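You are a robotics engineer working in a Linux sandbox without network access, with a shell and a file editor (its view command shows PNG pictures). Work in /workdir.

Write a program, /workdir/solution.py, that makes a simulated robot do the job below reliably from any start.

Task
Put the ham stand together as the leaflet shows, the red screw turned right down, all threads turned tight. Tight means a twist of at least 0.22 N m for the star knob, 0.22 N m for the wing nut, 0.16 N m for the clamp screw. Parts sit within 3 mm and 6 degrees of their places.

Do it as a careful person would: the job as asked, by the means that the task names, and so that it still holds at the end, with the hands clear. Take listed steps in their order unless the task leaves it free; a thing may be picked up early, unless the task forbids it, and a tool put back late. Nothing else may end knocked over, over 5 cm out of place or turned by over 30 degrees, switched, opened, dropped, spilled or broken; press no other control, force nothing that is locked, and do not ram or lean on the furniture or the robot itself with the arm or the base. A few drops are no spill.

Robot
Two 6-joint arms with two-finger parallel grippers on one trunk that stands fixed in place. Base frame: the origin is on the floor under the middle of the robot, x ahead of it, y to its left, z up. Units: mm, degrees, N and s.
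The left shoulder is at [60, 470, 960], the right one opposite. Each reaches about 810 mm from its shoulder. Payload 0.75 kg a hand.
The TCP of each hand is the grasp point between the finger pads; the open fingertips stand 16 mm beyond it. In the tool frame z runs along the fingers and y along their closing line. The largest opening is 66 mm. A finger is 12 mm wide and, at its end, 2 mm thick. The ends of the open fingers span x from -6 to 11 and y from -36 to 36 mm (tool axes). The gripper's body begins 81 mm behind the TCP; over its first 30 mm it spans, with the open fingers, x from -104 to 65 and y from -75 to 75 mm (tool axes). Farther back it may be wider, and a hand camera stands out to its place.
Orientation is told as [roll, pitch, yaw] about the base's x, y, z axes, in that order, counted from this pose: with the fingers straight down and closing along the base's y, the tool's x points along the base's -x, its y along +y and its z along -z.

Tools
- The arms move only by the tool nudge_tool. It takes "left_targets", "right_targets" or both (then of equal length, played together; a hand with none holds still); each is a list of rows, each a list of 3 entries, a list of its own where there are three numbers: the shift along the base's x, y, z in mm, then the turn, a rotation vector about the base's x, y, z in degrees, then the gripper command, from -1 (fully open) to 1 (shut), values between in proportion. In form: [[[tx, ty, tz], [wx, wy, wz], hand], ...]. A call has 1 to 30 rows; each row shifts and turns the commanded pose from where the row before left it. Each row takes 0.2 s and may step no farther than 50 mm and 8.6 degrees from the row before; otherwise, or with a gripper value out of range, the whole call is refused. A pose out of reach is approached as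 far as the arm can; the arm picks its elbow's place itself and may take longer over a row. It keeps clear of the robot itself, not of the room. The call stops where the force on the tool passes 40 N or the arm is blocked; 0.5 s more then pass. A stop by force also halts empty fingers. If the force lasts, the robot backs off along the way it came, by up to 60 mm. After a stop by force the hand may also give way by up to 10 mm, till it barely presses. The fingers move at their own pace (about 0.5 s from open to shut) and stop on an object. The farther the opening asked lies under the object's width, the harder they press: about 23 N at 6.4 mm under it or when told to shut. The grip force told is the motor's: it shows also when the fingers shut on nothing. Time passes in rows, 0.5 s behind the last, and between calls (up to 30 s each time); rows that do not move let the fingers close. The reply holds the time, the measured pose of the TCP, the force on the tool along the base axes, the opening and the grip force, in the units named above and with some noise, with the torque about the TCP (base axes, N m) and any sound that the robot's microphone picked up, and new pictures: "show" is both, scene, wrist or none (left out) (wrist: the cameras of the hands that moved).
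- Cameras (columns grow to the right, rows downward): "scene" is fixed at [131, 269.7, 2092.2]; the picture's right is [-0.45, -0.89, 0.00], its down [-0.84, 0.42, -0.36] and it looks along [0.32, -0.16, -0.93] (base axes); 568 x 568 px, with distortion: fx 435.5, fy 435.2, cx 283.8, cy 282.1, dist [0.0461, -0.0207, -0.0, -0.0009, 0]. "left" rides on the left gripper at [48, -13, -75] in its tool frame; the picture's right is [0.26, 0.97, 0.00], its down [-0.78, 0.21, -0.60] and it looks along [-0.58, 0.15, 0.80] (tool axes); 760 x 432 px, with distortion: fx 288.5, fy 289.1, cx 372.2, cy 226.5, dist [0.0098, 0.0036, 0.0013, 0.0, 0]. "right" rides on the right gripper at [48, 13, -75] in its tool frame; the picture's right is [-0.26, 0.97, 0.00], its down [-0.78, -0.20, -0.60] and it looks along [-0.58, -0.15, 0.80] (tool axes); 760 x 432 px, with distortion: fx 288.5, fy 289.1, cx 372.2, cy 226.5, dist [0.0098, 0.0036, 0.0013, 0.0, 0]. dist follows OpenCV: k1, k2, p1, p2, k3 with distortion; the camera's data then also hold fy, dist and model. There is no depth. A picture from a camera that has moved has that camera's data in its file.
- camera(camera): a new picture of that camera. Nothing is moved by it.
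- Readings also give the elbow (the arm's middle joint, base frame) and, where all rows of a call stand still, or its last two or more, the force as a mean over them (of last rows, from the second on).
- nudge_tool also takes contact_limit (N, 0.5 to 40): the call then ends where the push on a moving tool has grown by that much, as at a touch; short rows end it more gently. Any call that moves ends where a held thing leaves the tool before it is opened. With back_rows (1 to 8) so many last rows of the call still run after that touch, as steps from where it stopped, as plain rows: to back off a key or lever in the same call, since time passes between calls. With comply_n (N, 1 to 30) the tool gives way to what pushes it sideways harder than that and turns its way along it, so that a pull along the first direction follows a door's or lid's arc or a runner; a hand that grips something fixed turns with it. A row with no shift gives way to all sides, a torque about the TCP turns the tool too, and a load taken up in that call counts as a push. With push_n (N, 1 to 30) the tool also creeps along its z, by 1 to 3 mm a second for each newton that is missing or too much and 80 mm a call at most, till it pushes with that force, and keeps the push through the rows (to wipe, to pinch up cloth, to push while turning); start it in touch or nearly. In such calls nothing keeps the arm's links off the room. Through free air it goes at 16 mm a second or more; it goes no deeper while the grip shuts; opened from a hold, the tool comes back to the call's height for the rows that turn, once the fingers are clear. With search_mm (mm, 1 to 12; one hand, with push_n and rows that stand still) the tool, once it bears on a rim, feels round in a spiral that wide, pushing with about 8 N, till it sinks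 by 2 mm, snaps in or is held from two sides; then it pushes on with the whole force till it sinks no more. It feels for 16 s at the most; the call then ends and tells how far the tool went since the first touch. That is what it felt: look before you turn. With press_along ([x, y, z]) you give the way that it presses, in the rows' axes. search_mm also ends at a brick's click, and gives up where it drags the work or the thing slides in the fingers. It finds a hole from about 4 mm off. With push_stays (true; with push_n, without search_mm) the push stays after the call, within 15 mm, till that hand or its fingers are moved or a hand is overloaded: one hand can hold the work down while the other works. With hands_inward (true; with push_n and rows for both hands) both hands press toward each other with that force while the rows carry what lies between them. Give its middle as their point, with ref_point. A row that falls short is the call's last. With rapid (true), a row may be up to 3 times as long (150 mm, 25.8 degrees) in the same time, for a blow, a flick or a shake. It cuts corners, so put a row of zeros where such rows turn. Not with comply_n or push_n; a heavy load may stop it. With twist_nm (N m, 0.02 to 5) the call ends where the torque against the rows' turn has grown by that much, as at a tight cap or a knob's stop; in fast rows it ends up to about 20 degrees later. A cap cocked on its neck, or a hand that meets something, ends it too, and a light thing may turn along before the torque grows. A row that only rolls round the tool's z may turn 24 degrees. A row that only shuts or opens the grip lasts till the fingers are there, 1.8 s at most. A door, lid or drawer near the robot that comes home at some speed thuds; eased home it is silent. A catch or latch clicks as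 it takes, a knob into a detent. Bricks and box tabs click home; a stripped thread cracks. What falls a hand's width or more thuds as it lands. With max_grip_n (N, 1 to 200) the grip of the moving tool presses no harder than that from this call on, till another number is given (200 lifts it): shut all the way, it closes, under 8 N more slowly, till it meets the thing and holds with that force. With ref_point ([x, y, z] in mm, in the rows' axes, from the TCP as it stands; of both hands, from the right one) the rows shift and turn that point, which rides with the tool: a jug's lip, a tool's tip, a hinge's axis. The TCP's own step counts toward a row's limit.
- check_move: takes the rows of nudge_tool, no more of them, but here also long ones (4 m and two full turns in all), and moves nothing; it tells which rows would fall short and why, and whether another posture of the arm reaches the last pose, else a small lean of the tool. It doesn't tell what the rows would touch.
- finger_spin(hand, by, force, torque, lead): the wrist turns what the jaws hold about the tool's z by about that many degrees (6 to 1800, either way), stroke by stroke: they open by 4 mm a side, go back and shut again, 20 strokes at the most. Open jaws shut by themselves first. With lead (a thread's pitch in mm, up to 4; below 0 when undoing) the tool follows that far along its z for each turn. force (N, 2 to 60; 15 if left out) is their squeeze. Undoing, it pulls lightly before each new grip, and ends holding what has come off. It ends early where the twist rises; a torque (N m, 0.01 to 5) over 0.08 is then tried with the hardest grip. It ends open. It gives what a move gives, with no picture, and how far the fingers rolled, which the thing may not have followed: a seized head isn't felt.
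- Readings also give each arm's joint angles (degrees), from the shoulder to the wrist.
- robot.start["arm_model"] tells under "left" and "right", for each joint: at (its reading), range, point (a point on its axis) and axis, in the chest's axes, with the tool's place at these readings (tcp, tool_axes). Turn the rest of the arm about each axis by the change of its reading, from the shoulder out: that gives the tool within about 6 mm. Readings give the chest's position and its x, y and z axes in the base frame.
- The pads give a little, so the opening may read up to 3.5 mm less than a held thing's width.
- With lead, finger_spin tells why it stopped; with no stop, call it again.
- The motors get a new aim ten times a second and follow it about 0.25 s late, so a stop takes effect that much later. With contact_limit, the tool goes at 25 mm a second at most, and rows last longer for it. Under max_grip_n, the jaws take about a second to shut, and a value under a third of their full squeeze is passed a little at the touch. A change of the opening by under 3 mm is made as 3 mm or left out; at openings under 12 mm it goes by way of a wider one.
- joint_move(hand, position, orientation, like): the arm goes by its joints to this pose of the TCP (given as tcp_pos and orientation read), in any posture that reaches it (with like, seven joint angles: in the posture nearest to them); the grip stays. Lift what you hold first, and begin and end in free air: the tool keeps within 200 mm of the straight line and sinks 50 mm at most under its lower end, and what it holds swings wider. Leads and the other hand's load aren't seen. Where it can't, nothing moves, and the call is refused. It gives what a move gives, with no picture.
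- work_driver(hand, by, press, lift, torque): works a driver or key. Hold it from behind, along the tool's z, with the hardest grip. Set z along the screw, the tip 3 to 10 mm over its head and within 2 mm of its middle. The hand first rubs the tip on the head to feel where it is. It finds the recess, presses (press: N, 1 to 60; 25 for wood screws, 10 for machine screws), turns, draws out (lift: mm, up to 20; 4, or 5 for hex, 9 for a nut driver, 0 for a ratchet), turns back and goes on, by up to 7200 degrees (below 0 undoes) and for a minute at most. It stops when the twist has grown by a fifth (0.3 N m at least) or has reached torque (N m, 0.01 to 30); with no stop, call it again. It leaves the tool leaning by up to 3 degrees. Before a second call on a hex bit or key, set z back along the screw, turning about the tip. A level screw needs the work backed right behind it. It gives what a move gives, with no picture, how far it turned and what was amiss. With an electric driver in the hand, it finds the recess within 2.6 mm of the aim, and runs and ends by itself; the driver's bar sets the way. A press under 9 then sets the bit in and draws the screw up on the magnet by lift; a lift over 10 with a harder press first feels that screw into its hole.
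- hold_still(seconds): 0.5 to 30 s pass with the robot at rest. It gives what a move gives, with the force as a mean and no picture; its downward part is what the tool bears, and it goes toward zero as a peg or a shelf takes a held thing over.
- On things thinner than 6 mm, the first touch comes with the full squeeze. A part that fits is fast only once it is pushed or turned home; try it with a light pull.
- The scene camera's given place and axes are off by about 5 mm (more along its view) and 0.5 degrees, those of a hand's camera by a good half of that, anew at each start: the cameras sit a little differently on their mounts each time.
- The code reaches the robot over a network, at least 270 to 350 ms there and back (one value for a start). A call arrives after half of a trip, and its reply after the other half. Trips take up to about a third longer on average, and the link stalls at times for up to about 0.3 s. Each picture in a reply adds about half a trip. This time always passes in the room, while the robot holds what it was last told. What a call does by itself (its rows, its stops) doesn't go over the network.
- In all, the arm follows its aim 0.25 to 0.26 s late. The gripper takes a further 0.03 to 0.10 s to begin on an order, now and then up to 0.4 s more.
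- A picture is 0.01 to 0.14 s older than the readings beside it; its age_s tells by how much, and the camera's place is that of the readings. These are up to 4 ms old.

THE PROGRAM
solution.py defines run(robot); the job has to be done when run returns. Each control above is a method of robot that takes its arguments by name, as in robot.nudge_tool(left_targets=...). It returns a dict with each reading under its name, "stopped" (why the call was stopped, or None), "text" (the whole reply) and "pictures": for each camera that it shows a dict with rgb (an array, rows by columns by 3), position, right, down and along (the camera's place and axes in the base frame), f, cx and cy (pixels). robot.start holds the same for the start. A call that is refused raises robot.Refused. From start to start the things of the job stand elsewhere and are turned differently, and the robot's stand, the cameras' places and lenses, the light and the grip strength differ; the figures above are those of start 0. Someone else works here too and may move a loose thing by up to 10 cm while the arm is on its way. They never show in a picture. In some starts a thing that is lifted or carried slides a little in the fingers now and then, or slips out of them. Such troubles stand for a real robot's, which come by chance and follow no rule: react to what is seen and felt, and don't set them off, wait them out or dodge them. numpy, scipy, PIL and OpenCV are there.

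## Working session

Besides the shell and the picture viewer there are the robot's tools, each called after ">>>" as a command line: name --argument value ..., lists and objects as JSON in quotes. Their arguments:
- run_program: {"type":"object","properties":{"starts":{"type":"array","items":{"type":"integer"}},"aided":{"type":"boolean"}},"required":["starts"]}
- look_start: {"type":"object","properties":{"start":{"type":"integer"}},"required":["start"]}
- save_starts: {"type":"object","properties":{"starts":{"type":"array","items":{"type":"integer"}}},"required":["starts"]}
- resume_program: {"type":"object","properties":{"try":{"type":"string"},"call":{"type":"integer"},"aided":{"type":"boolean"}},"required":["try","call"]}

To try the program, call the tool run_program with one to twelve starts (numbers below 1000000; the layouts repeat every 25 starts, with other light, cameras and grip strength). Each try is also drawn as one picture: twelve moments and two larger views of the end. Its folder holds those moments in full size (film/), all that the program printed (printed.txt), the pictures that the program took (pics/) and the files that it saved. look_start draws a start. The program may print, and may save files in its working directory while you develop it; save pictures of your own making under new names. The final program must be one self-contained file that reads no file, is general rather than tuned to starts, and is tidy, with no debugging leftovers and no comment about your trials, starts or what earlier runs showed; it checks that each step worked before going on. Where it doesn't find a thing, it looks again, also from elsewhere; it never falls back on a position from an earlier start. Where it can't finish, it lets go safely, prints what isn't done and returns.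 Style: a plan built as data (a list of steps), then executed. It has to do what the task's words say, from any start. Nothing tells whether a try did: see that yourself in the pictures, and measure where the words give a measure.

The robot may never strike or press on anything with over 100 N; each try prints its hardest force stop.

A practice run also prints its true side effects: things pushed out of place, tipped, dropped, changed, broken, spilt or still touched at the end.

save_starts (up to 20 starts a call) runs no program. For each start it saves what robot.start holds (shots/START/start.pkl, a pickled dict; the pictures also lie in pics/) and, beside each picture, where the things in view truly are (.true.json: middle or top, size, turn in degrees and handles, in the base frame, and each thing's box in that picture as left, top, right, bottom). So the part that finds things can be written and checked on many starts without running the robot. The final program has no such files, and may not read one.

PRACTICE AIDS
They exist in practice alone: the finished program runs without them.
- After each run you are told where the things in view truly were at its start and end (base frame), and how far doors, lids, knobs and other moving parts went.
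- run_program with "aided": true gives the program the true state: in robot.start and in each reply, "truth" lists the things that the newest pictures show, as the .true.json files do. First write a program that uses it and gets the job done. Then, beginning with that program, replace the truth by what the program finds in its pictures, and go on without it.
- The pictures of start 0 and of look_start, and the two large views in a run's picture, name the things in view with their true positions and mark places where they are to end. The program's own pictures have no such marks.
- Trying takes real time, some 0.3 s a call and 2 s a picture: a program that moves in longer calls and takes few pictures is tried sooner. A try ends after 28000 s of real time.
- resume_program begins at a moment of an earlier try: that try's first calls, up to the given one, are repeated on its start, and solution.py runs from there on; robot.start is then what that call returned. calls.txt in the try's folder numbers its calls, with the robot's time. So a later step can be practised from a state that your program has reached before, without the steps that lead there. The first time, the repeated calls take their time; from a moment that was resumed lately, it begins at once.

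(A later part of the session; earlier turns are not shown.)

```bash
cd /workdir; pkill -f train.py; ls -la --time-style=full-iso runs/026_start215/log.txt runs/026_start216/log.txt runs/026_start216/film.png | cut -c30-; sed -n 376,503p runs/026_start216/log.txt | cut -c1-210
```

```text
730 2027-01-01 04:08:07.161958386 +0000 runs/026_start215/log.txt
254 1970-01-01 00:00:00.000000000 +0000 runs/026_start216/film.png
482 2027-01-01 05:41:50.374195563 +0000 runs/026_start216/log.txt
[1308 2744] STEP 15 far star knob
[1312 2751]   board [ 0.8  0.9 -0.3]  yaw -0.09
[1314 2757]   locate v267 True moved 3.7 0.84/0.89 truth+1.3-0.1-1.3 tilt 0/0
[1317 2762]   locate v268 True moved 0.7 0.81/0.89 truth+1.1+0.1-0.6 tilt 0/0
[1320 2767]   locate v269 True moved 0.3 0.81/0.87 truth+1.1-0.0-0.3 tilt 0/0
[1320 2767]   pick left at [ 57. 564.  13.] cost 3.2 pinch 1 tilt 45 hold (0.0 2.5 27.5|101 101 -42)
[1331 2781]   hold v270 open 32.5/34.0 shift(tool) [0.  0.5 0. ] [ 0.  0. -0.] 0.84/0.88 truth+0.5-0.4+0.2 tilt 0/1
[1333 2788]   hold v271 open 32.0/34.0 shift(tool) [ 0.4 -0.4  0.2] [-0.  0.  1.] 0.79/0.86 truth-0.5+0.5+0.6 tilt 0/1
[1333 2788]   board [ 0.8  0.8 -0.4]  yaw -0.09
[1344 2805]   enter True calls 11 tilt 46 off (-0.4 -0.3 -4.8|-0 1 0) F [-5.8  4.4 -2.9]
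[1346 2806]   hold v272 open 31.9/34.0 shift(tool) [0.4 0.1 0.2] [-0.  0.  0.] 0.81/0.83 truth-1.1+0.2+0.7 tilt 0/1
[1346 2806]   lower True fall 0.00 z 228
[1346 2806]   let go at (49.1 155.5 199.8|-1 0 60) F [ 3.5 -2.3  3.1]
[1360 2833]    ! board checked from afar (-1.9 -1.2 0.4|-0 -0 -0)
[1360 2833]   board [0. 0. 0.]  yaw 0.00
[1360 2833]   confirm v277 True 0.82/0.88 (-1.6 0.6 0.7|-1 0 111) truth+1.0+1.0+0.3 tilt 0/0
[1361 2835] CHECKPOINT next [15] cpu 187 mem 339
[1361 2835]   turning left tilt [51. 48. 49.] slant [0. 0. 0.] elbow [39. 53. 47.] span 82.50 h 7.2 to 0.0
[1375 2877]   thread v278 z 6.1->6.1 yaw 141->154 0.77/0.85 truth+0.0+1.0+0.4 tilt 0/0
[1384 2912]   thread v279 z 5.0->5.0 yaw -176->-177 0.69/0.84 truth+0.0+1.0+0.5 tilt 0/0
[1397 2950]   thread v280 z 3.9->3.9 yaw -146->-143 0.77/0.85 truth+1.0+1.0-0.4 tilt 0/0
[1406 2984]   thread v281 z 2.7->2.6 yaw -112->-112 0.78/0.84 truth+0.0+2.0-0.1 tilt 0/0
[1416 3018]   thread v282 z 1.5->1.4 yaw -80->-82 0.71/0.84 truth+0.0+2.0+0.1 tilt 0/0
[1429 3056]   thread v283 z 0.3->0.2 yaw -51->-48 0.71/0.80 truth+1.0+2.0+0.3 tilt 0/0
[1434 3076]   rush 0 to 68 False open 32.40 M -0.29 F [ 2.9 -0.9  4.1] [ 0.1 -0.3  0.7] [-0.5 -1.2  0.7] stopped t hand): the torqu
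[1439 3082]   lean 0 68 to 82 M -17 37 44 46 43 open 32.40 32.20 F [-7.7  1.7 -0.5] [-0.8 -0.7  1.1]
[1441 3086]   thread v284 z 0.0->0.0 yaw 66->79 0.75/0.84 truth+1.0+2.0-0.5 tilt 0/0
[1443 3090]   lean 0 0 to 2 M -11 59 open 30.90 30.90 F [ 2.7 -4.5  2. ] [ 0.6  0.5 -0.5]
[1458 3117]    ! board checked from afar (-0.0 0.0 -0.0|0 0 0)
[1458 3117]   board [0. 0. 0.]  yaw 0.00
[1458 3117]   confirm v289 True 0.75/0.86 (-1.1 1.1 -7.0|1 -1 73) truth+1.0+2.0-0.0 tilt 0/0
[1459 3119] CHECKPOINT next [16] cpu 190 mem 339
[1459 3119] STEP 16 near star knob
[1463 3127]   board [-1.6  0.4  0.1]  yaw -0.04
[1465 3131]   locate v292 True moved 6.9 0.99/0.94 truth+1.5+1.0+0.0 tilt 0/0
[1468 3137]   locate v293 True moved 0.5 0.96/0.93 truth+1.6+0.8-0.4 tilt 0/0
[1468 3137]   pick left at [ 57. 263.  21.] cost 0.6 pinch 0 tilt 45 hold (-4.9 0.0 30.0|0 135 0)
[1481 3153]   hold v294 open 28.3/29.0 shift(tool) [-0.6  0.5 -0.4] [-0. -0.  0.] 0.76/0.93 truth+2.1+0.5-0.6 tilt 1/1
[1483 3157]   hold v295 open 28.3/29.0 shift(tool) [ 0.5 -0.3  0.4] [ 0.  1. -0.] 0.88/0.92 truth+1.5+1.3-0.2 tilt 0/1
[1483 3157]   board [-1.4  0.6  0.2]  yaw 0.01
[1487 3164]   enter True calls 4 tilt 45 off (0.2 0.3 -5.3|0 0 -0) F [ 4.8 -5.3  3.4]
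[1489 3166]   hold v296 open 28.3/29.0 shift(tool) [-0.1 -0.1 -0. ] [ 0.  0. -0.] 0.90/0.91 truth+2.3+1.3+0.2 tilt 0/0
[1489 3166]   lower True fall 0.00 z 230
[1489 3166]   let go at (-49.3 155.8 200.3|0 -0 -45) F [ 6.  -5.8  4. ]
[1503 3189]    ! board checked from afar (-0.0 0.0 -0.0|0 0 0)
[1503 3189]   board [0. 0. 0.]  yaw 0.00
[1503 3189]   confirm v301 True 0.75/0.90 (-1.6 0.7 0.6|0 -1 -46) truth+0.0+2.0+0.4 tilt 0/0
[1504 3191] CHECKPOINT next [16] cpu 194 mem 339
[1504 3191]   turning left tilt [47. 40. 40. 40. 40.] slant [0. 0. 0. 0. 0.] elbow [37. 59. 69. 63. 38.] span 120.00 h 7.1 to 0.0
[1508 3202]   rush 0 to 120 True open 29.20 M 0.04 F [-6.1  3.5 -3.2] [-0.5 -0.5 -3.3] [-0.7  0.3  2.5]  
[1509 3208]    ! None {'heard': 'thud'} swing_back work
[1521 3244]   thread v302 z 5.4->5.4 yaw -165->-165 0.03/0.01 truth+97.0+2.0-5.9 tilt 0/0
[1524 3249]    ! near star knob: it is not to be seen on its thread
[1535 3269]    ! board checked from afar (-0.0 0.0 -0.0|0 0 0)
[1535 3269]   board [0. 0. 0.]  yaw 0.00
[1545 3290]    ! board checked from afar (-0.0 0.0 -0.0|0 0 0)
[1545 3290]   board [0. 0. 0.]  yaw 0.00
[1545 3290]   locate v309 True moved 119.2 0.26/0.71 truth+2.6-0.4-6.1 tilt 0/115
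[1545 3290]   confirm v312 False 0.26/0.71 (105.7 7.2 18.4|116 -44 -57) truth+2.6-0.4-6.1 tilt 0/115
[1555 3310]    ! board checked from afar (-0.0 0.0 -0.0|0 0 0)
[1555 3310]   board [0. 0. 0.]  yaw 0.00
[1557 3316]   locate v318 True moved 34.3 0.56/0.84 truth+6.5+1.9-2.1 tilt 0/5
[1561 3327]   locate v319 True moved 5.3 0.68/0.87 truth+2.7+1.7-0.7 tilt 0/7
[1561 3327]   pick left at [ 46. 155. 207.] cost 2.8 pinch 0 tilt 67 hold (6.4 0.0 22.3|-0 -120 -0)
[1568 3338]   lifted [-18.  -0.   9.]
[1569 3338]   hold v320 open 28.3/29.0 shift(tool) [-0.6 -0.1 -0.2] [-0. -0.  0.] 0.73/0.94 truth+3.5+1.8-0.6 tilt 5/6
[1572 3342]   hold v321 open 30.9/29.0 shift(tool) [0.  0.9 4. ] [ 6. 15. -4.] 0.60/0.91 truth+4.8+2.1-0.5 tilt 24/14
[1573 3346]    ! stopped in row 9 (left hand): the held thing left the tool; the commanded pose is now the measured one {} travel go
[1573 3346]    ! near star knob: stopped in row 9 (left hand): the held thing left the tool; the commanded pose is now the measured one
[1575 3348]   hold v322 open 0.0/29.0 shift(tool) [0. 0. 0.] [0. 0. 0.] 0.56/0.00 truth+88.5+21.7-48.8 tilt 0/42
[1575 3348]    ! near star knob: the part has slipped out of the fingers
[1586 3370]    ! board checked from afar (-0.0 0.0 -0.0|0 0 0)
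[1586 3370]   board [0. 0. 0.]  yaw 0.00
[1586 3370]   search knob [-48.53 171.28 262.84]
[1590 3380] spot 2 views; odd [('knob', array([ 31., 327.,  22.]), 'truth+3.0+0.8-0.6 tilt 180/180')] missing []
[1590 3380]   searched knob 2 views; missing 0
[1592 3385]   locate v330 True moved 1.4 0.91/0.81 truth+2.6+1.4-1.0 tilt 180/180
[1596 3399]   locate v331 True moved 0.6 0.89/0.83 truth+2.3+1.5-0.5 tilt 180/180
[1596 3399]   pick left at [ 32. 327.  21.] cost 12.8 pinch 2 tilt 52 hold (8.4 0.0 -3.6|0 -53 -0)
[1606 3412]   hold v332 open 16.1/18.0 shift(tool) [-0.3  0.  -0. ] [0. 1. 0.] 0.86/0.91 truth+1.3+1.6+0.2 tilt 180/179
[1608 3420]   hold v333 open 16.1/18.0 shift(tool) [-0.  -0.   0.1] [0. 0. 0.] 0.93/0.93 truth+2.6+1.7+0.1 tilt 91/90
[1608 3420]   put down (-88.3 387.7 23.1|-109 19 -104) fall 0.00 cost 9.7
[1610 3424]   let go at (-87.9 387.6 21.8|-109 19 -105) F [-1.1 -0.3  3.6]
[1616 3436]   locate v334 True moved 8.3 0.76/0.76 truth+3.0+3.9+2.3 tilt 90/94
[1619 3444]   locate v335 True moved 7.8 0.63/0.83 truth+2.8+1.5-0.5 tilt 90/94
[1623 3454]   locate v336 True moved 1.9 0.66/0.80 truth+2.1+1.6-0.1 tilt 90/90
[1623 3454]   pick left at [-73. 390.  23.] cost 1.9 pinch 1 tilt 0 hold (0.0 -6.0 19.0|-69 -69 -69)
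[1636 3470]   hold v337 open 31.1/34.0 shift(tool) [-1.1  0.  -0.7] [ 0.  1. -0.] 0.96/0.91 truth+3.5+1.9+2.2 tilt 88/89
[1638 3476]   hold v338 open 31.1/34.0 shift(tool) [0.4 0.1 0.2] [0. 0. 0.] 0.79/0.88 truth+0.5+1.9+1.6 tilt 1/1
[1638 3476]   board [0. 0. 0.]  yaw 0.00
[1651 3498]   enter True calls 13 tilt 89 off (1.4 0.4 -8.1|-0 -0 -1) F [ 1.  -1.2  4.2]
[1653 3499]   hold v339 open 31.1/34.0 shift(tool) [0.2 0.  0.1] [-0. -0. -0.] 0.70/0.87 truth+0.3+1.3+2.0 tilt 0/0
[1653 3499]   lower True fall 0.00 z 218
[1653 3499]   let go at (-47.4 153.6 197.5|-1 0 -91) F [ 0.2 -2.6  6.6]
[1667 3530]    ! board checked from afar (-0.0 0.0 -0.0|0 0 0)
[1667 3530]   board [0. 0. 0.]  yaw 0.00
[1677 3549]    ! board checked from afar (-0.0 0.0 -0.0|0 0 0)
[1677 3549]   board [0. 0. 0.]  yaw 0.00
[1677 3549]   locate v346 True moved 10.7 0.59/0.72 truth+1.9+0.9-0.5 tilt 0/0
[1677 3549]   confirm v349 False 0.59/0.72 (10.0 1.0 1.5|-0 1 29) truth+1.9+0.9-0.5 tilt 0/0
[1687 3571]    ! board checked from afar (-0.0 0.0 -0.0|0 0 0)
[1687 3571]   board [0. 0. 0.]  yaw 0.00
[1689 3578]   locate v355 True moved 3.0 0.70/0.82 truth+2.0-0.7-1.5 tilt 0/3
[1692 3584]   locate v356 True moved 3.2 0.67/0.82 truth+1.9+0.9-0.5 tilt 0/0
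[1692 3584]   pick left at [-38. 156. 214.] cost 0.3 pinch 0 tilt 60 hold (-3.9 0.0 26.7|0 120 0)
[1706 3602]   hold v357 open 28.3/29.0 shift(tool) [0.2 0.6 0. ] [-0.  0.  0.] 0.87/0.92 truth+1.9+0.6-0.1 tilt 1/1
[1708 3605]   hold v358 open 28.3/29.0 shift(tool) [-0.5 -0.3 -0.1] [ 0. -0. -0.] 0.85/0.75 truth+2.1+0.8-0.8 tilt 0/1
[1708 3605]   board [0. 0. 0.]  yaw 0.00
[1715 3616]   enter True calls 7 tilt 61 off (-0.5 1.7 -4.1|3 -1 0) F [ 1.5 -3.2  1.8]
[1717 3617]   hold v359 open 28.3/29.0 shift(tool) [0.5 0.2 0.2] [ 0.  0. -0.] 0.72/0.50 truth+1.6+1.3-0.0 tilt 3/3
[1717 3617]   lower True fall 0.00 z 227
[1717 3617]   let go at (-47.1 157.3 200.6|3 -2 -14) F [ 2.5 -4.7  5.5]
[1721 3625]    ! None {'heard': 'thud, thud, thud, thud'} travel go
[1731 3643]    ! board checked from afar (-0.0 0.0 -0.0|0 0 0)
[1731 3643]   board [0. 0. 0.]  yaw 0.00
[1741 3662]    ! board checked from afar (-0.0 0.0 -0.0|0 0 0)
[1741 3662]   board [0. 0. 0.]  yaw 0.00
[1741 3662]   locate v366 False moved 0.0 0.15/0.52 truth+89.0+40.0+1.0 tilt 0/0
[1741 3662]    ! near star knob: the part is not where it was
[1751 3683]    ! board checked from afar (-0.0 0.0 -0.0|0 0 0)
[1751 3683]   board [0. 0. 0.]  yaw 0.00
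[1751 3683]   search knob [-48. 155. 213.]
[1755 3691] spot 2 views; odd [('knob', array([ 119., -164.,   16.]), 'truth-78.0+359.2+198.1 tilt 0/27')] missing []
[1755 3691]   searched knob 2 views; missing 0
[1758 3708]   locate v377 False moved 0.0 0.20/0.00 truth-78.0+359.2+198.1 tilt 0/27
[1758 3708]    ! near star knob: the part is not where it was
[1769 3736]    ! board checked from afar (-0.0 0.0 -0.0|0 0 0)
[1769 3736]   board [0. 0. 0.]  yaw 0.00
```

View /workdir/runs/026_start215/film.png

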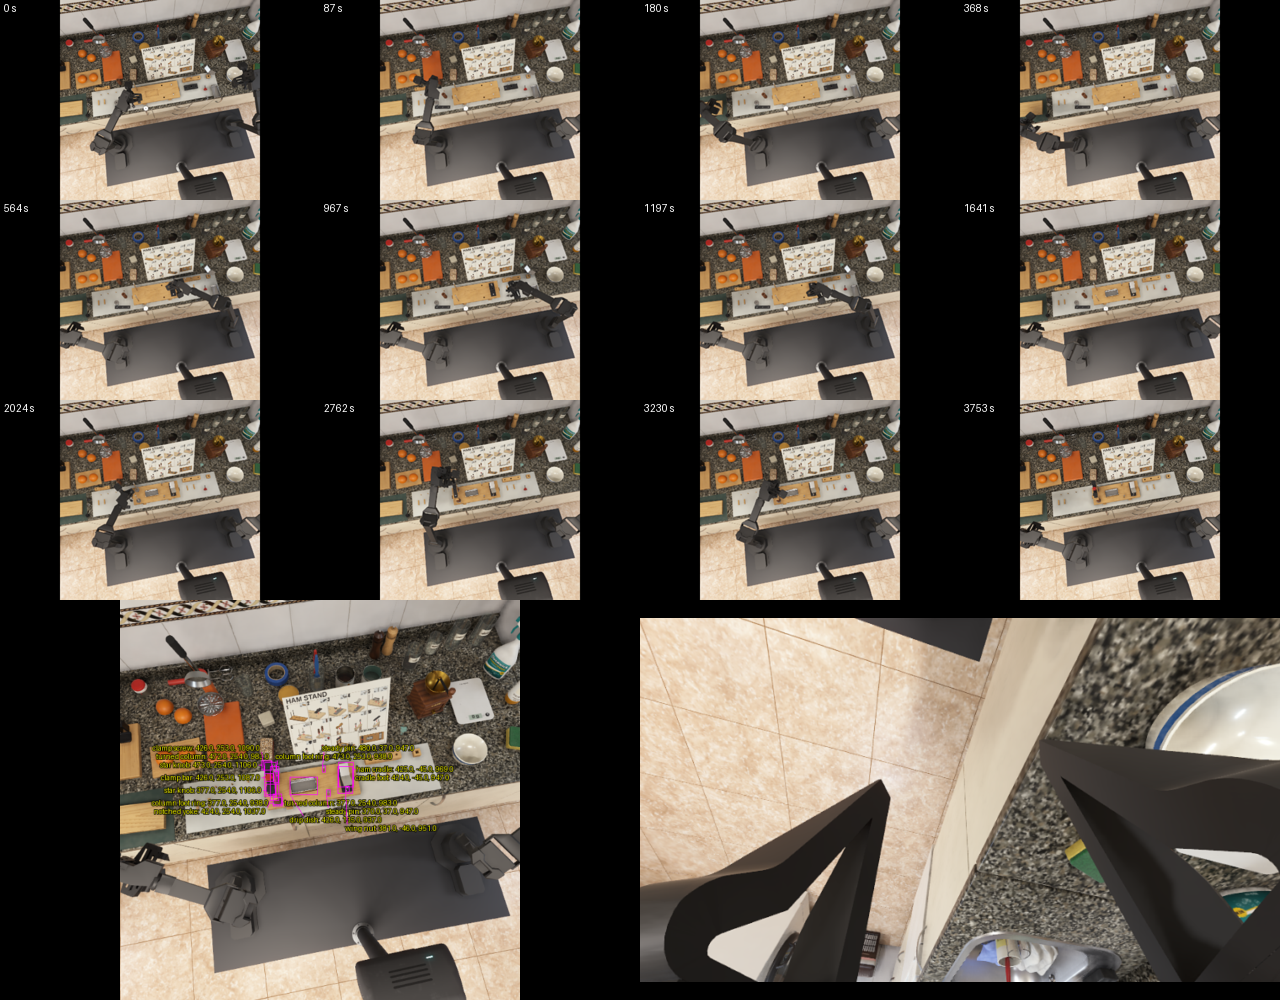

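```bash
cd /workdir; grep -v -E "CHECKPOINT|  board \[|  locate.*True moved [0-3]\.|  rush .*True|  thread v|  hold v.*shift\(tool\) \[ ?-?[01]\.[0-9]? +-?[01]\.[0-9]? +-?[01]\.[0-9]? ?\]" runs/026_start215/log.txt | cut -c1-175
```

```text
[113 276] spot 24 views; odd [] missing ['nut', 'knob']
[113 276]   search nut None
[142 342] spot 2 views; odd [('nut', array([-122., -427.,    8.]), 'truth-2.1+89.1+1.9 tilt 0/99')] missing ['nut', 'knob']
[146 351] spot 4 views; odd [('nut', array([-123., -339.,    9.]), 'truth-0.8+1.1+0.7 tilt 0/5')] missing ['knob']
[146 351]   searched nut 16 views; missing 0
[146 351]   search knob None
[151 365] spot 2 views; odd [('knob', array([-89., 593.,  15.]), 'truth-0.4+0.3+0.8 tilt 172/171'), ('knob', array([ 43., 576.,  13.]), 'truth+2.6-1.2+0.1 tilt 70/70')] missin
[151 365]   searched knob 2 views; missing 0
[152 368] STEP 0 cradle foot on the studs
[163 397]   pick right at [  -3. -311.   29.] cost 0.2 pinch 0 tilt 37 hold (-1.7 0.0 26.3|0 142 0)
[189 433]   enter True calls 3 tilt 34 off (0.5 -0.8 -6.0|-0 -0 -0) F [0.2 1.4 1. ]
[193 438]   lower True fall 0.00 z 66 63 63
[193 438]   let go at (-0.1 -145.9 32.4|0 0 -0) F [-1.7 -0.5  4.8]
[201 452]   confirm v78 True 0.83/0.95 (-0.4 -1.0 -0.4|0 -0 -0) truth-0.8-0.5+0.3 tilt 0/0
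[202 454] STEP 1 far wing nut
[208 479]   locate v81 True moved 5.0 0.54/0.61 truth-2.5+85.1+1.1 tilt 0/97
[212 494]   locate v82 True moved 4.3 0.52/0.68 truth-1.9+88.9+2.4 tilt 0/98
[212 494]   pick right at [-122. -427.    8.] cost 14.3 pinch 1 tilt 24 hold (2.5 14.5 5.0|-0 127 -127)
[220 507]   put down (-73.8 -270.2 13.2|27 22 78) fall 0.00 cost 13.5
[222 512]   let go at (-73.0 -267.4 12.3|27 22 78) F [-0.5 -3.7  3.4]
[231 528]   pick right at [ -75. -267.   18.] cost 3.2 pinch 0 tilt 22 hold (7.1 0.0 17.1|-0 -158 -0)
[256 569]   enter True calls 7 tilt 23 off (-0.3 -0.4 -3.5|1 0 1) F [-1.8 -1.8  1.5]
[258 570]   lower True fall 0.00 z 66
[258 570]   let go at (43.5 -144.9 48.0|1 -0 -164) F [-1.6 -1.3  3.3]
[266 584]   confirm v91 True 0.85/0.87 (0.3 0.1 0.4|-1 -1 16) truth-167.8-192.6-48.5 tilt 0/0
[267 586]   turning right tilt [28. 24. 16. 19. 17. 16. 21.] slant [ 0.  5.  5.  5.  8. 15.  5.] elbow [51. 58. 52. 58. 51. 53. 53.] span 187.50 h 7.9 to 1.0
[363 846]   turning right tilt [28. 24. 16. 19. 17. 16. 21.] slant [ 0.  5.  5.  5.  8. 15.  5.] elbow [51. 58. 52. 58. 51. 53. 53.] span 187.50 h 0.7 to 0.0
[370 860]   rush 0 to 121 False open 13.10 M 0.25 F [ 3.5  3.  -1.1] [-0.3  0.  -0. ] [ 6.6 -3.1  1.9] stopped ht hand): the torq
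[372 862]   lean 0 121 to 123 M 22 53 open 13.10 13.10 F [ 0.5 -4.4  1.2] [ 6.9 -3.2  1.9]
[400 898]   lean 9 0 to 66 M -36 -27 1 9 20 31 31 21 12 14 19 11 8 3 5 16 29 44 55 open 18.20 16.10 F [-5.3 -7.   5.3] [-0.8 -1.5  0.6]
[409 914]   confirm v105 True 0.59/0.79 (-0.2 -0.8 -7.0|-2 1 2) truth-166.9-192.9-41.4 tilt 0/0
[410 916] STEP 2 near wing nut
[419 935]   pick right at [-124. -338.   10.] cost 19.6 pinch 2 tilt 11 hold (0.0 0.0 24.8|119 119 -16)
[428 948]   put down (-75.0 -270.0 8.0|0 0 100) fall 0.00 cost 9.8
[430 953]   let go at (-73.8 -270.1 8.1|-1 -0 100) F [-1.7 -2.6  8.8]
[439 967]   pick right at [ -73. -271.   18.] cost 2.7 pinch 0 tilt 7 hold (4.1 0.0 18.6|-0 -173 -0)
[459 1002]   enter True calls 8 tilt 7 off (0.0 -0.4 -4.5|-0 -0 -0) F [-0.2 -0.2  7.1]
[461 1003]   lower True fall 0.00 z 68
[461 1003]   let go at (-45.0 -145.2 48.2|-0 0 -165) F [ 0.2 -0.4  6.1]
[469 1017]   confirm v118 True 0.70/0.78 (-0.0 0.2 0.1|-1 -1 -166) truth+1.1+0.7-0.2 tilt 0/0
[470 1019]   turning right tilt [ 5.  5.  5.  6. 11. 15. 15.] slant [ 0.  0.  0. -3. -3.  0.  0.] elbow [63. 60. 55. 56. 69. 75. 74.] span 187.50 h 7.6 to 0.0
[563 1293]   rush 0 to 84 False open 14.80 M 0.01 F [-0.8 -1.8 -4.4] [ 1.1 -0.5 -0.4] [ 1.3 -0.3  0.3] stopped ht hand): the torq
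[567 1297]   lean 0 84 to 92 M -1 33 44 50 open 14.60 15.00 F [5.  5.5 5.9] [ 1.2 -0.1  0.1]
[577 1311]   lean 2 -0 to 15 M -49 -36 -29 2 3 open 19.20 14.10 F [-3.  -4.9  0.8] [ 1.1 -0.1  1.5]
[584 1323]   rush 1 to 82 False open 14.80 M 0.01 F [-2.3 -3.5 -4.5] [ 0.7  0.7 -0.4] [ 1.3 -0.5  0.1] stopped ht hand): the torq
[586 1325]   lean 1 82 to 85 M 3 50 open 14.80 15.00 F [1.5 0.7 4.4] [ 1.3 -0.2  0.1]
[613 1357]   lean 2 0 to 78 M -71 3 2 15 33 31 29 31 23 22 18 12 2 3 1 18 27 27 38 42 46 52 open 18.20 15.20 F [5.2 4.1 6.4] [ 1.5 -0.8  0.1]
[622 1372]   confirm v135 True 0.73/0.83 (0.1 -0.6 -6.2|-1 1 151) truth+0.6+0.3-0.7 tilt 0/0
[623 1374] STEP 3 cradle in its foot
[632 1392]   pick right at [ 105. -496.   36.] cost 1.2 pinch 0 tilt 45 hold (-4.9 0.0 39.5|0 135 0)
[651 1418]   hold v141 open 37.4/38.0 shift(tool) [-1.2 -0.6  5.8] [2. 3. 2.] 0.81/0.74 truth-4.9+0.5+2.6 tilt 1/3
[663 1437]   enter True calls 10 tilt 48 off (4.1 -0.8 -4.2|1 -1 0) F [3.3 1.  2.2]
[669 1448]   hold v143 open 37.4/38.0 shift(tool) [ 1.7  0.6 -5.6] [-2. -2. -2.] 0.93/0.80 truth+0.5+0.4-0.7 tilt 2/3
[669 1448]   lower True fall 0.00 z 93 90 87 85 85
[669 1448]   let go at (0.9 -144.8 45.0|1 -3 3) F [1.2 1.4 2.6]
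[677 1461]   confirm v145 True 0.80/0.88 (0.5 -0.9 0.1|0 0 2) truth+1.3-1.4+0.6 tilt 0/0
[678 1463] STEP 4 drip dish in the recess
[686 1491]   locate v148 True moved 4.8 0.76/0.91 truth+0.1+0.2+1.2 tilt 0/1
[688 1495]   pick right at [ -77. -509.   16.] cost 8.1 pinch 1 tilt 53 hold (13.6 0.0 22.6|0 128 0)
[717 1538]   enter True calls 10 tilt 54 off (1.7 -0.7 -6.0|0 -1 0) F [2.4 2.3 6.2]
[719 1540]   lower True fall 0.00 z 53
[719 1540]   let go at (0.9 35.9 28.1|0 0 90) F [ -8.9 -13.1   1.1]
[728 1565]   confirm v154 True 0.98/0.96 (0.9 -1.0 -1.1|1 -0 1) truth+0.9+0.4-0.5 tilt 0/0
[729 1567] STEP 5 far steady pin
[736 1592]   locate v157 True moved 5.0 0.90/0.76 truth+3.5+0.6-0.7 tilt 0/3
[739 1597]   locate v158 True moved 5.0 0.83/0.78 truth+0.6+0.1+0.6 tilt 0/0
[739 1597]   pick right at [  69. -325.   45.] cost 1.6 pinch 0 tilt 53 hold (-3.2 0.0 51.6|0 128 0)
[756 1626]   enter True calls 5 tilt 53 off (1.7 -0.5 -3.6|-0 -0 0) F [1.  3.5 1.5]
[759 1629]   lower True fall 0.00 z 72 70
[759 1629]   let go at (56.0 -62.1 16.0|-0 0 1) F [0.8 3.6 3.9]
[769 1654]   confirm v163 True 0.69/0.76 (-0.7 -0.6 1.0|-0 0 -0) truth-0.2-0.3+1.2 tilt 0/0
[770 1656] STEP 6 near steady pin
[779 1682]   locate v166 True moved 7.1 0.77/0.78 truth+1.5+2.3-0.8 tilt 0/0
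[782 1690]   pick right at [  70. -270.   46.] cost 0.1 pinch 0 tilt 68 hold (-4.6 0.0 50.6|0 113 0)
[800 1715]   enter True calls 7 tilt 67 off (1.4 -0.2 -3.8|0 0 0) F [-0.6  0.4  0.7]
[804 1721]   lower True fall 0.00 z 70 66 66
[804 1721]   let go at (-53.1 -61.4 16.6|0 0 16) F [-0.3 -2.   3.9]
[813 1744]   confirm v172 True 0.74/0.78 (-1.1 0.2 1.2|-1 -0 0) truth-1.3+1.2+0.8 tilt 0/0
[814 1746] STEP 7 far foot ring
[820 1762]   locate v175 True moved 5.8 0.79/0.90 truth+1.6+0.8-4.0 tilt 18/18
[823 1769]   locate v176 True moved 5.1 0.62/0.87 truth+0.1+0.0-0.2 tilt 18/16
[823 1769]   pick left at [-118.  107.   11.] cost 5.3 pinch 0 tilt 69 hold (-8.4 0.0 15.1|0 128 0)
[842 1802]   enter True calls 10 tilt 51 off (0.1 -0.0 -6.3|0 0 -0) F [0.1 0.4 1.2]
[858 1834]   lower True fall 35.00 z 204 196 187 177 167 157 147 138 128 119 110 102 92 82 82
[858 1834]   let go at (49.1 155.3 67.9|-4 -2 -105) F [ 0.  -1.   1.7]
[866 1848]   confirm v181 True 0.65/0.86 (0.4 -0.0 0.1|0 3 -0) truth+0.3+0.1-0.4 tilt 0/0
[867 1850] STEP 8 near foot ring
[873 1862]   locate v184 True moved 4.3 0.71/0.89 truth-0.5-0.7-4.2 tilt 0/177
[876 1867]   locate v185 True moved 4.9 0.71/0.89 truth-1.5+0.2-0.4 tilt 0/180
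[876 1867]   pick left at [-21. 345.  13.] cost 7.9 pinch 1 tilt 45 hold (-7.1 0.0 18.3|0 135 0)
[903 1910]   enter False calls 15 tilt 49 off (2.6 -2.7 1.6|-0 -2 0) F [0.2 2.5 7.5]
[925 1943]   enter False calls 17 tilt 49 off (1.1 -1.7 0.7|0 -1 -0) F [-1.1  2.3  6.6]
[935 1958]   enter True calls 5 tilt 46 off (-0.6 0.2 -5.3|1 1 -0) F [-1.5  1.1  2.6]
[949 1986]   lower True fall 35.00 z 212 200 190 179 168 158 148 136 125 115 104 94 85
[949 1986]   let go at (-47.1 155.0 67.1|1 1 -90) F [-0.9 -0.5  1.9]
[958 2004]   confirm v194 True 0.85/0.90 (-0.4 -0.2 -0.1|-0 -0 0) truth+0.0-0.6+0.2 tilt 0/0
[959 2006] STEP 9 far column
[968 2030]   pick left at [ 16. 264.  48.] cost 0.2 pinch 1 tilt 60 hold (-3.9 0.0 39.2|0 120 0)
[985 2054]   enter True calls 3 tilt 61 off (0.1 0.0 -7.1|0 0 0) F [0.1 0.1 1.2]
[1004 2093]   lower True fall 0.00 z 229 219 210 202 192 184 174 164 154 144 135 125 115 105 93 84 80 80
[1004 2093]   let go at (48.8 153.7 43.0|-0 -1 -75) F [0.7 1.3 3.6]
[1012 2106]   confirm v203 True 0.86/0.94 (-0.5 0.2 -0.1|-0 0 -0) truth-0.9+1.0-0.2 tilt 0/0
[1013 2108] STEP 10 near column
[1022 2127]   pick left at [150. 297.  40.] cost 0.6 pinch 1 tilt 52 hold (-6.0 0.0 41.8|0 128 0)
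[1035 2148]   enter True calls 3 tilt 53 off (0.3 0.3 -4.8|0 0 -0) F [ 2.6 -0.1  1.7]
[1054 2187]   lower True fall 0.00 z 235 224 215 205 195 186 176 166 157 147 138 129 119 109 100 90 85 85
[1054 2187]   let go at (-47.1 153.5 43.1|0 -0 -89) F [-3.9  1.6 -0.1]
[1062 2199]   confirm v212 True 0.82/0.95 (0.2 -0.6 -0.4|-0 -0 -0) truth+0.2-0.6-0.1 tilt 0/0
[1063 2201] STEP 11 yoke on the columns
[1073 2228]   pick left at [125. 451.  14.] cost 12.9 pinch 2 tilt 0 hold (47.5 0.0 30.5|0 180 0)
[1086 2245]   put down (-30.0 390.0 8.0|0 0 -40) fall 0.00 cost 8.5
[1088 2250]   let go at (-28.8 390.9 7.7|0 -0 -40) F [ 1.3 -0.1 11.3]
[1094 2260]   locate v219 True moved 15.4 0.75/0.71 truth+3.0+6.4+5.5 tilt 0/5
[1098 2274]   locate v220 True moved 16.9 0.79/0.83 truth+0.7+0.3+0.7 tilt 0/0
[1106 2294]    ! yoke on the columns: a sleeve beside it seems to have been moved
[1112 2308]   pick left at [-28. 391.  22.] cost 1.5 pinch 1 tilt 7 hold (18.3 0.0 21.1|180 -0 12)
[1136 2343]   enter True calls 9 tilt 8 off (0.7 -0.1 -6.2|0 -0 -1) F [ 3.5 -2.9  2.9]
[1146 2362]   lower True fall 0.00 z 210 199 188 177 168 158 148 144 144
[1146 2362]   let go at (0.9 153.4 122.9|0 0 -0) F [-0.1  0.3  6.5]
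[1158 2384]   confirm v232 True 0.51/0.74 (-0.8 -0.0 -0.3|0 0 0) truth-0.6-0.3-0.5 tilt 0/0
[1159 2386] STEP 12 far spacer sleeve
[1168 2407]   pick left at [137. 242.  16.] cost 1.1 pinch 0 tilt 34 hold (6.9 0.0 22.0|-0 -150 -0)
[1190 2438]   enter True calls 7 tilt 30 off (-1.7 0.5 -4.0|-0 0 -0) F [ 3.4 -3.1  0.3]
[1198 2452]   lower True fall 0.00 z 217 209 202 195 187 176 175
[1198 2452]   let go at (48.7 153.6 151.5|-1 -0 105) F [ 4.5 -1.3  2.2]
[1206 2465]   confirm v241 True 0.49/0.68 (-1.5 2.3 -0.6|3 2 -0) truth-0.3+1.0-0.5 tilt 0/0
[1207 2467] STEP 13 near spacer sleeve
[1217 2494]   pick left at [ -2. 571.  15.] cost 1.4 pinch 1 tilt 30 hold (5.2 0.0 25.9|-0 -150 -0)
[1234 2519]   enter True calls 8 tilt 30 off (-0.1 0.8 -7.1|0 0 -0) F [ 2.5 -2.2  1.2]
[1241 2531]   lower True fall 0.00 z 217 208 196 188 180 180
[1241 2531]   let go at (-47.1 153.9 151.8|0 0 -165) F [-1.9  0.3  6.3]
[1249 2544]   confirm v250 True 0.62/0.76 (-0.0 -0.3 -0.4|-2 1 -0) truth+0.4-0.5-0.0 tilt 0/0
[1250 2546] STEP 14 clamp bar
[1260 2570]   pick left at [-73. 299.  13.] cost 2.7 pinch 1 tilt 8 hold (4.1 0.0 20.6|-0 -173 -0)
[1285 2612]   enter True calls 11 tilt 7 off (-0.7 0.4 -6.1|0 -0 -0) F [ 2.2 -0.6  0.8]
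[1289 2617]   lower True fall 0.00 z 211 203 203
[1289 2617]   let go at (1.0 153.2 180.8|1 1 180) F [ 3.2 -2.1  2.9]
[1303 2643]    ! board checked from afar (0.0 0.0 -0.0|0 0 0)
[1303 2643]   confirm v262 True 0.75/0.81 (1.4 -1.5 -0.0|0 0 0) truth+1.0-1.0+0.0 tilt 0/0
[1304 2645] STEP 15 far star knob
[1310 2660]   locate v265 True moved 5.9 0.38/0.47 truth-1.7-1.7+1.6 tilt 70/72
[1313 2665]   locate v266 False moved 0.0 0.37/0.49 truth-1.7-1.7+1.6 tilt 70/72
[1313 2665]    ! far star knob: the part is not where it was
[1318 2675]   search knob [ 47.71 576.71  11.36]
[1322 2682] spot 2 views; odd [('knob', array([ 46., 576.,  15.]), 'truth+0.1-1.2-2.2 tilt 70/81')] missing []
[1322 2682]   searched knob 2 views; missing 0
[1324 2688]   locate v271 True moved 5.3 0.60/0.85 truth+0.6-2.3-2.9 tilt 70/72
[1328 2698]   locate v272 True moved 5.0 0.62/0.80 truth-0.2-0.0+0.1 tilt 70/68
[1328 2698]   pick left at [ 46. 575.  13.] cost 2.1 pinch 1 tilt 14 hold (0.0 9.1 25.2|75 75 -66)
[1348 2732]   enter True calls 9 tilt 82 off (-0.8 0.1 -5.0|-0 -0 0) F [ 1.1 -0.2  4.2]
[1350 2733]   lower True fall 0.00 z 226
[1350 2733]   let go at (47.8 155.0 200.9|-0 0 30) F [0.4 0.8 3.1]
[1358 2747]   confirm v277 True 0.79/0.89 (0.2 0.4 0.6|0 -0 39) truth+0.2-0.2+0.4 tilt 0/0
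[1359 2749]   turning left tilt [20. 20. 20. 20. 20. 20.] slant [0. 0. 0. 0. 0. 0.] elbow [45. 59. 67. 68. 62. 51.] span 157.50 h 7.1 to 0.0
[1395 2917]   rush 0 to 149 False open 28.30 M -0.29 F [ 4.  -0.5  5.4] [-0.3  1.  -0.4] [-0.2  0.4 -1.1] stopped t hand): the torqu
[1398 2920]   lean 0 149 to 155 M -16 48 52 open 28.30 28.30 F [-6.2 -0.3 -0.2] [-0.4  0.5 -1. ]
[1404 2931]   lean 0 -1 to 3 M 11 53 open 32.30 32.30 F [ 5.5 -5.   2.9] [-0.3  0.3 -1.1]
[1413 2944]   confirm v283 True 0.70/0.91 (0.5 -1.9 -7.0|-2 -3 14) truth-1.0-2.1+0.0 tilt 0/0
[1414 2946] STEP 16 near star knob
[1420 2957]   locate v286 False moved 0.0 0.35/0.37 truth-0.4+0.3+0.8 tilt 172/171
[1420 2957]    ! near star knob: the part is not where it was
[1424 2966]   search knob [-88.56 592.72  15.16]
[1428 2974] spot 2 views; odd [('knob', array([-89., 593.,  15.]), 'truth-0.4-0.2+0.7 tilt 172/172')] missing []
[1428 2974]   searched knob 2 views; missing 0
[1433 2988]   pick left at [-89. 593.  14.] cost 13.0 pinch 2 tilt 51 hold (7.1 0.0 -4.6|0 -45 -0)
[1449 3015]   put down (-88.3 267.7 23.1|-109 19 -104) fall 3.00 cost 9.9
[1451 3019]   let go at (-88.9 267.3 26.1|-109 20 -104) F [-0.7 -0.7  0.9]
[1457 3030]   locate v295 True moved 11.7 0.94/0.92 truth+0.4+0.4-0.1 tilt 69/70
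[1460 3034]   pick left at [-79. 268.  21.] cost 1.7 pinch 1 tilt 6 hold (0.0 -6.4 20.6|-80 -80 -62)
[1472 3049]   hold v297 open 31.7/34.0 shift(tool) [-2.4  0.9  0.1] [ 2.  1. -0.] 0.83/0.92 truth+1.1+1.7+1.5 tilt 69/68
[1480 3070]   enter True calls 5 tilt 76 off (0.6 0.4 -4.9|1 -1 -0) F [ 0.1 -0.6  0.9]
[1482 3071]   lower True fall 0.00 z 221
[1482 3071]   let go at (-47.9 153.6 199.4|-1 -1 -165) F [-0.7  1.9  4.3]
[1490 3086]   confirm v301 True 0.85/0.91 (-0.1 0.1 0.7|1 -0 -164) truth-0.2-0.1+0.1 tilt 0/0
[1491 3088]   turning left tilt [4. 4. 4. 4. 4. 4. 4.] slant [0. 0. 0. 0. 0. 0. 0.] elbow [69. 70. 72. 72. 71. 70. 68.] span 180.00 h 7.2 to 0.0
[1525 3252]   rush 0 to 14 False open 31.90 M -0.27 F [-0.3  1.4  0. ] [0.1 0.6 1.2] [-0.4  0.3  0.8] stopped  hand): the torque
[1528 3255]   lean 0 14 to 21 M -16 48 56 open 31.90 31.90 F [ 2.8 -3.5  6. ] [-0.3  0.2  0.8]
[1534 3263]   lean 0 -0 to 3 M 5 54 open 28.30 28.30 F [ 3.7 -3.5  4.6] [-0.5  0.5 -0.1]
[1543 3274]   confirm v307 True 0.64/0.80 (0.1 -0.4 -7.0|-1 -2 170) truth+0.6-0.9-0.2 tilt 0/0
[1544 3276] STEP 17 red clamp screw
[1555 3305]   pick right at [ -31. -431.   21.] cost 9.9 pinch 1 tilt 0 hold (0.0 -9.5 35.5|-69 -69 -69)
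[1572 3325]   put down (-56.3 -280.8 21.3|-81 -47 47) fall 0.00 cost 8.6
[1574 3330]   let go at (-55.7 -280.9 20.8|-81 -47 46) F [-0.1 -1.1  7.9]
[1584 3357]   pick left at [ -76. -271.   21.] cost 1.5 pinch 1 tilt 68 hold (0.0 -0.0 44.5|115 115 -23)
[1596 3378]   hold v317 open 28.1/30.0 shift(tool) [-2.1  0.5  0.6] [-1.  0.  3.] 0.71/0.90 
[1611 3400]   enter True calls 15 tilt 22 off (1.7 -0.0 -9.0|0 -0 0) F [-0.1  0.5 -1.3]
[1614 3403]   lower True fall 0.00 z 221 221
[1614 3403]   let go at (0.9 155.2 176.1|4 -0 87) F [ 3.2 -3.9  3.7]
[1622 3416]   confirm v320 True 0.97/0.92 (0.0 0.3 0.2|0 -0 137) 
[1623 3418]   turning left tilt [4. 4. 4. 4.] slant [0. 0. 0. 0.] elbow [57. 59. 60. 61.] span 105.00 h 7.7 to 0.0
[1679 3631]   rush 0 to 29 False open 24.90 M -0.35 F [-1.4  1.5  0.2] [-0.8  0.2 -0.2] [-1.6 -0.7 -0.1] stopped  hand): the torque
[1683 3635]   lean 0 29 to 39 M -36 35 37 84 open 24.90 25.10 F [ 0.7 -3.4  2.7] [-0.9 -0.3 -0.2]
[1687 3641]   lean 0 -1 to 2 M -2 51 open 28.30 28.50 F [ 3.5 -2.3  3.2] [ 0.3  0.5 -0.6]
[1696 3654]   confirm v328 True 0.95/0.92 (-0.0 -0.7 -7.4|-0 2 136) 
[1697 3656] STEP 3.50 cradle in its foot
[1707 3680]   confirm v332 True 0.79/0.92 (0.3 0.2 -0.4|-0 0 2) truth+1.0+0.1+0.3 tilt 0/0
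[1708 3682] STEP 4.50 drip dish in the recess
[1718 3714]   confirm v336 True 0.96/0.96 (0.5 -1.1 -0.9|0 -0 -0) truth+1.4+0.9-0.3 tilt 0/0
[1719 3716] STEP 5.50 far steady pin
[1727 3729]   confirm v340 True 0.67/0.78 (-1.0 -0.8 -4.4|0 0 0) truth+0.1-1.3+0.9 tilt 0/0
[1728 3731] STEP 6.50 near steady pin
[1736 3744]   confirm v344 True 0.72/0.79 (0.1 -1.5 0.8|-1 -0 0) truth-0.5-0.6+0.2 tilt 0/0
```

```bash
cd /workdir && ls && wc -l src/*.py && cat cfg.py && cat mk.sh && cat build.py
```

```text
align.py
ba.py
boards.json
build.py
cal0.pkl
cal0.py
calall.log
calall.py
calls.py
cand.pkl
cfg.py
cfg_usual.py
cj.py
cloud.npy
data
dev.py
dev_aid.py
dev_arm.py
dev_log.py
dev_run.py
diag1.py
diag2.py
dims.py
dis.pkl
e1.py
e2.py
e3.py
e_a.py
e_b.py
e_bias.py
e_fork.py
e_thr.py
e_thr2.py
ed.py
exp1.py
export.py
finger.py
fitkin.py
hand1.pkl
hand1.py
hand2.pkl
hand2.py
hand3.py
hand4.py
jd.py
jd2.py
jd3.py
keep.txt
la.log
lab1.py
lab2.py
lab25.log
lab3.py
lab_a.log
lab_b.log
label.py
lag.py
lay.pkl
lay.py
lb.log
lib0.py
meas.py
mk.sh
n_tmp.pkl
net1.pkl
net2.pkl
net2.pkl.ema
net2_0.pkl
net3.pkl
net3.pkl.ema
net3b.pkl
net4.pkl
net4.pkl.ema
net4a.ema
net4a.pkl
net5.pkl
net5.pkl.ema
net5a.ema
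net5a.pkl
net6.pkl
net6.pkl.ema
net6a.ema
net7.log
net7.pkl
net7.pkl.ema
ortho.pkl
ortho.py
pics
q.py
relab.sh
runs
shots
slides.py
solution.py
src
src_014
src_023
src_025
start0
stiff.py
t.py
t1.py
t2.py
t3.py
ta.log
tab.py
tab2.py
tb.log
tbord.py
tc.log
td.log
th.py
tmin.py
tn1.py
top.py
tp1.txt
tp2.txt
tper.py
tplan.log
tplan.py
tq.py
tq2.py
train.py
train1.log
train2.log
train3.log
train4.log
train5.log
train6.log
ts.py
tseg.py
tthr.py
tvis.py
tw.py
v1.py
v2.py
v3.py
v4.py
v5.py
v6.py
view
vs.py
vw.py
vw2.py
widen.py
    16 src/00_head.py
   168 src/10_geometry.py
   133 src/20_shapes.py
   251 src/30_arm.py
   150 src/35_room.py
    59 src/38_net.py
   236 src/40_camera.py
   181 src/55_fit.py
    62 src/60_routes.py
   311 src/65_grasps.py
   254 src/70_bench.py
   642 src/80_job.py
    61 src/90_plan.py
    14 src/95_run.py
  1503 src/99_weights.py
  4041 total
GO_ON=True; CAP=1100
def STEPS(s): return list(range(18))+[3.5,4.5,5.5,6.5]
cd /workdir && python build.py 'src/*.py' dev_log.py dev_run.py "$@" cfg.py >/dev/null && python -c "import ast;ast.parse(open('solution.py').read())" && echo built
import sys,glob
fs=[f for a in sys.argv[1:] for f in sorted(glob.glob(a))]
open('solution.py','w').write(''.join(open(f).read() for f in fs)); print(fs)
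```

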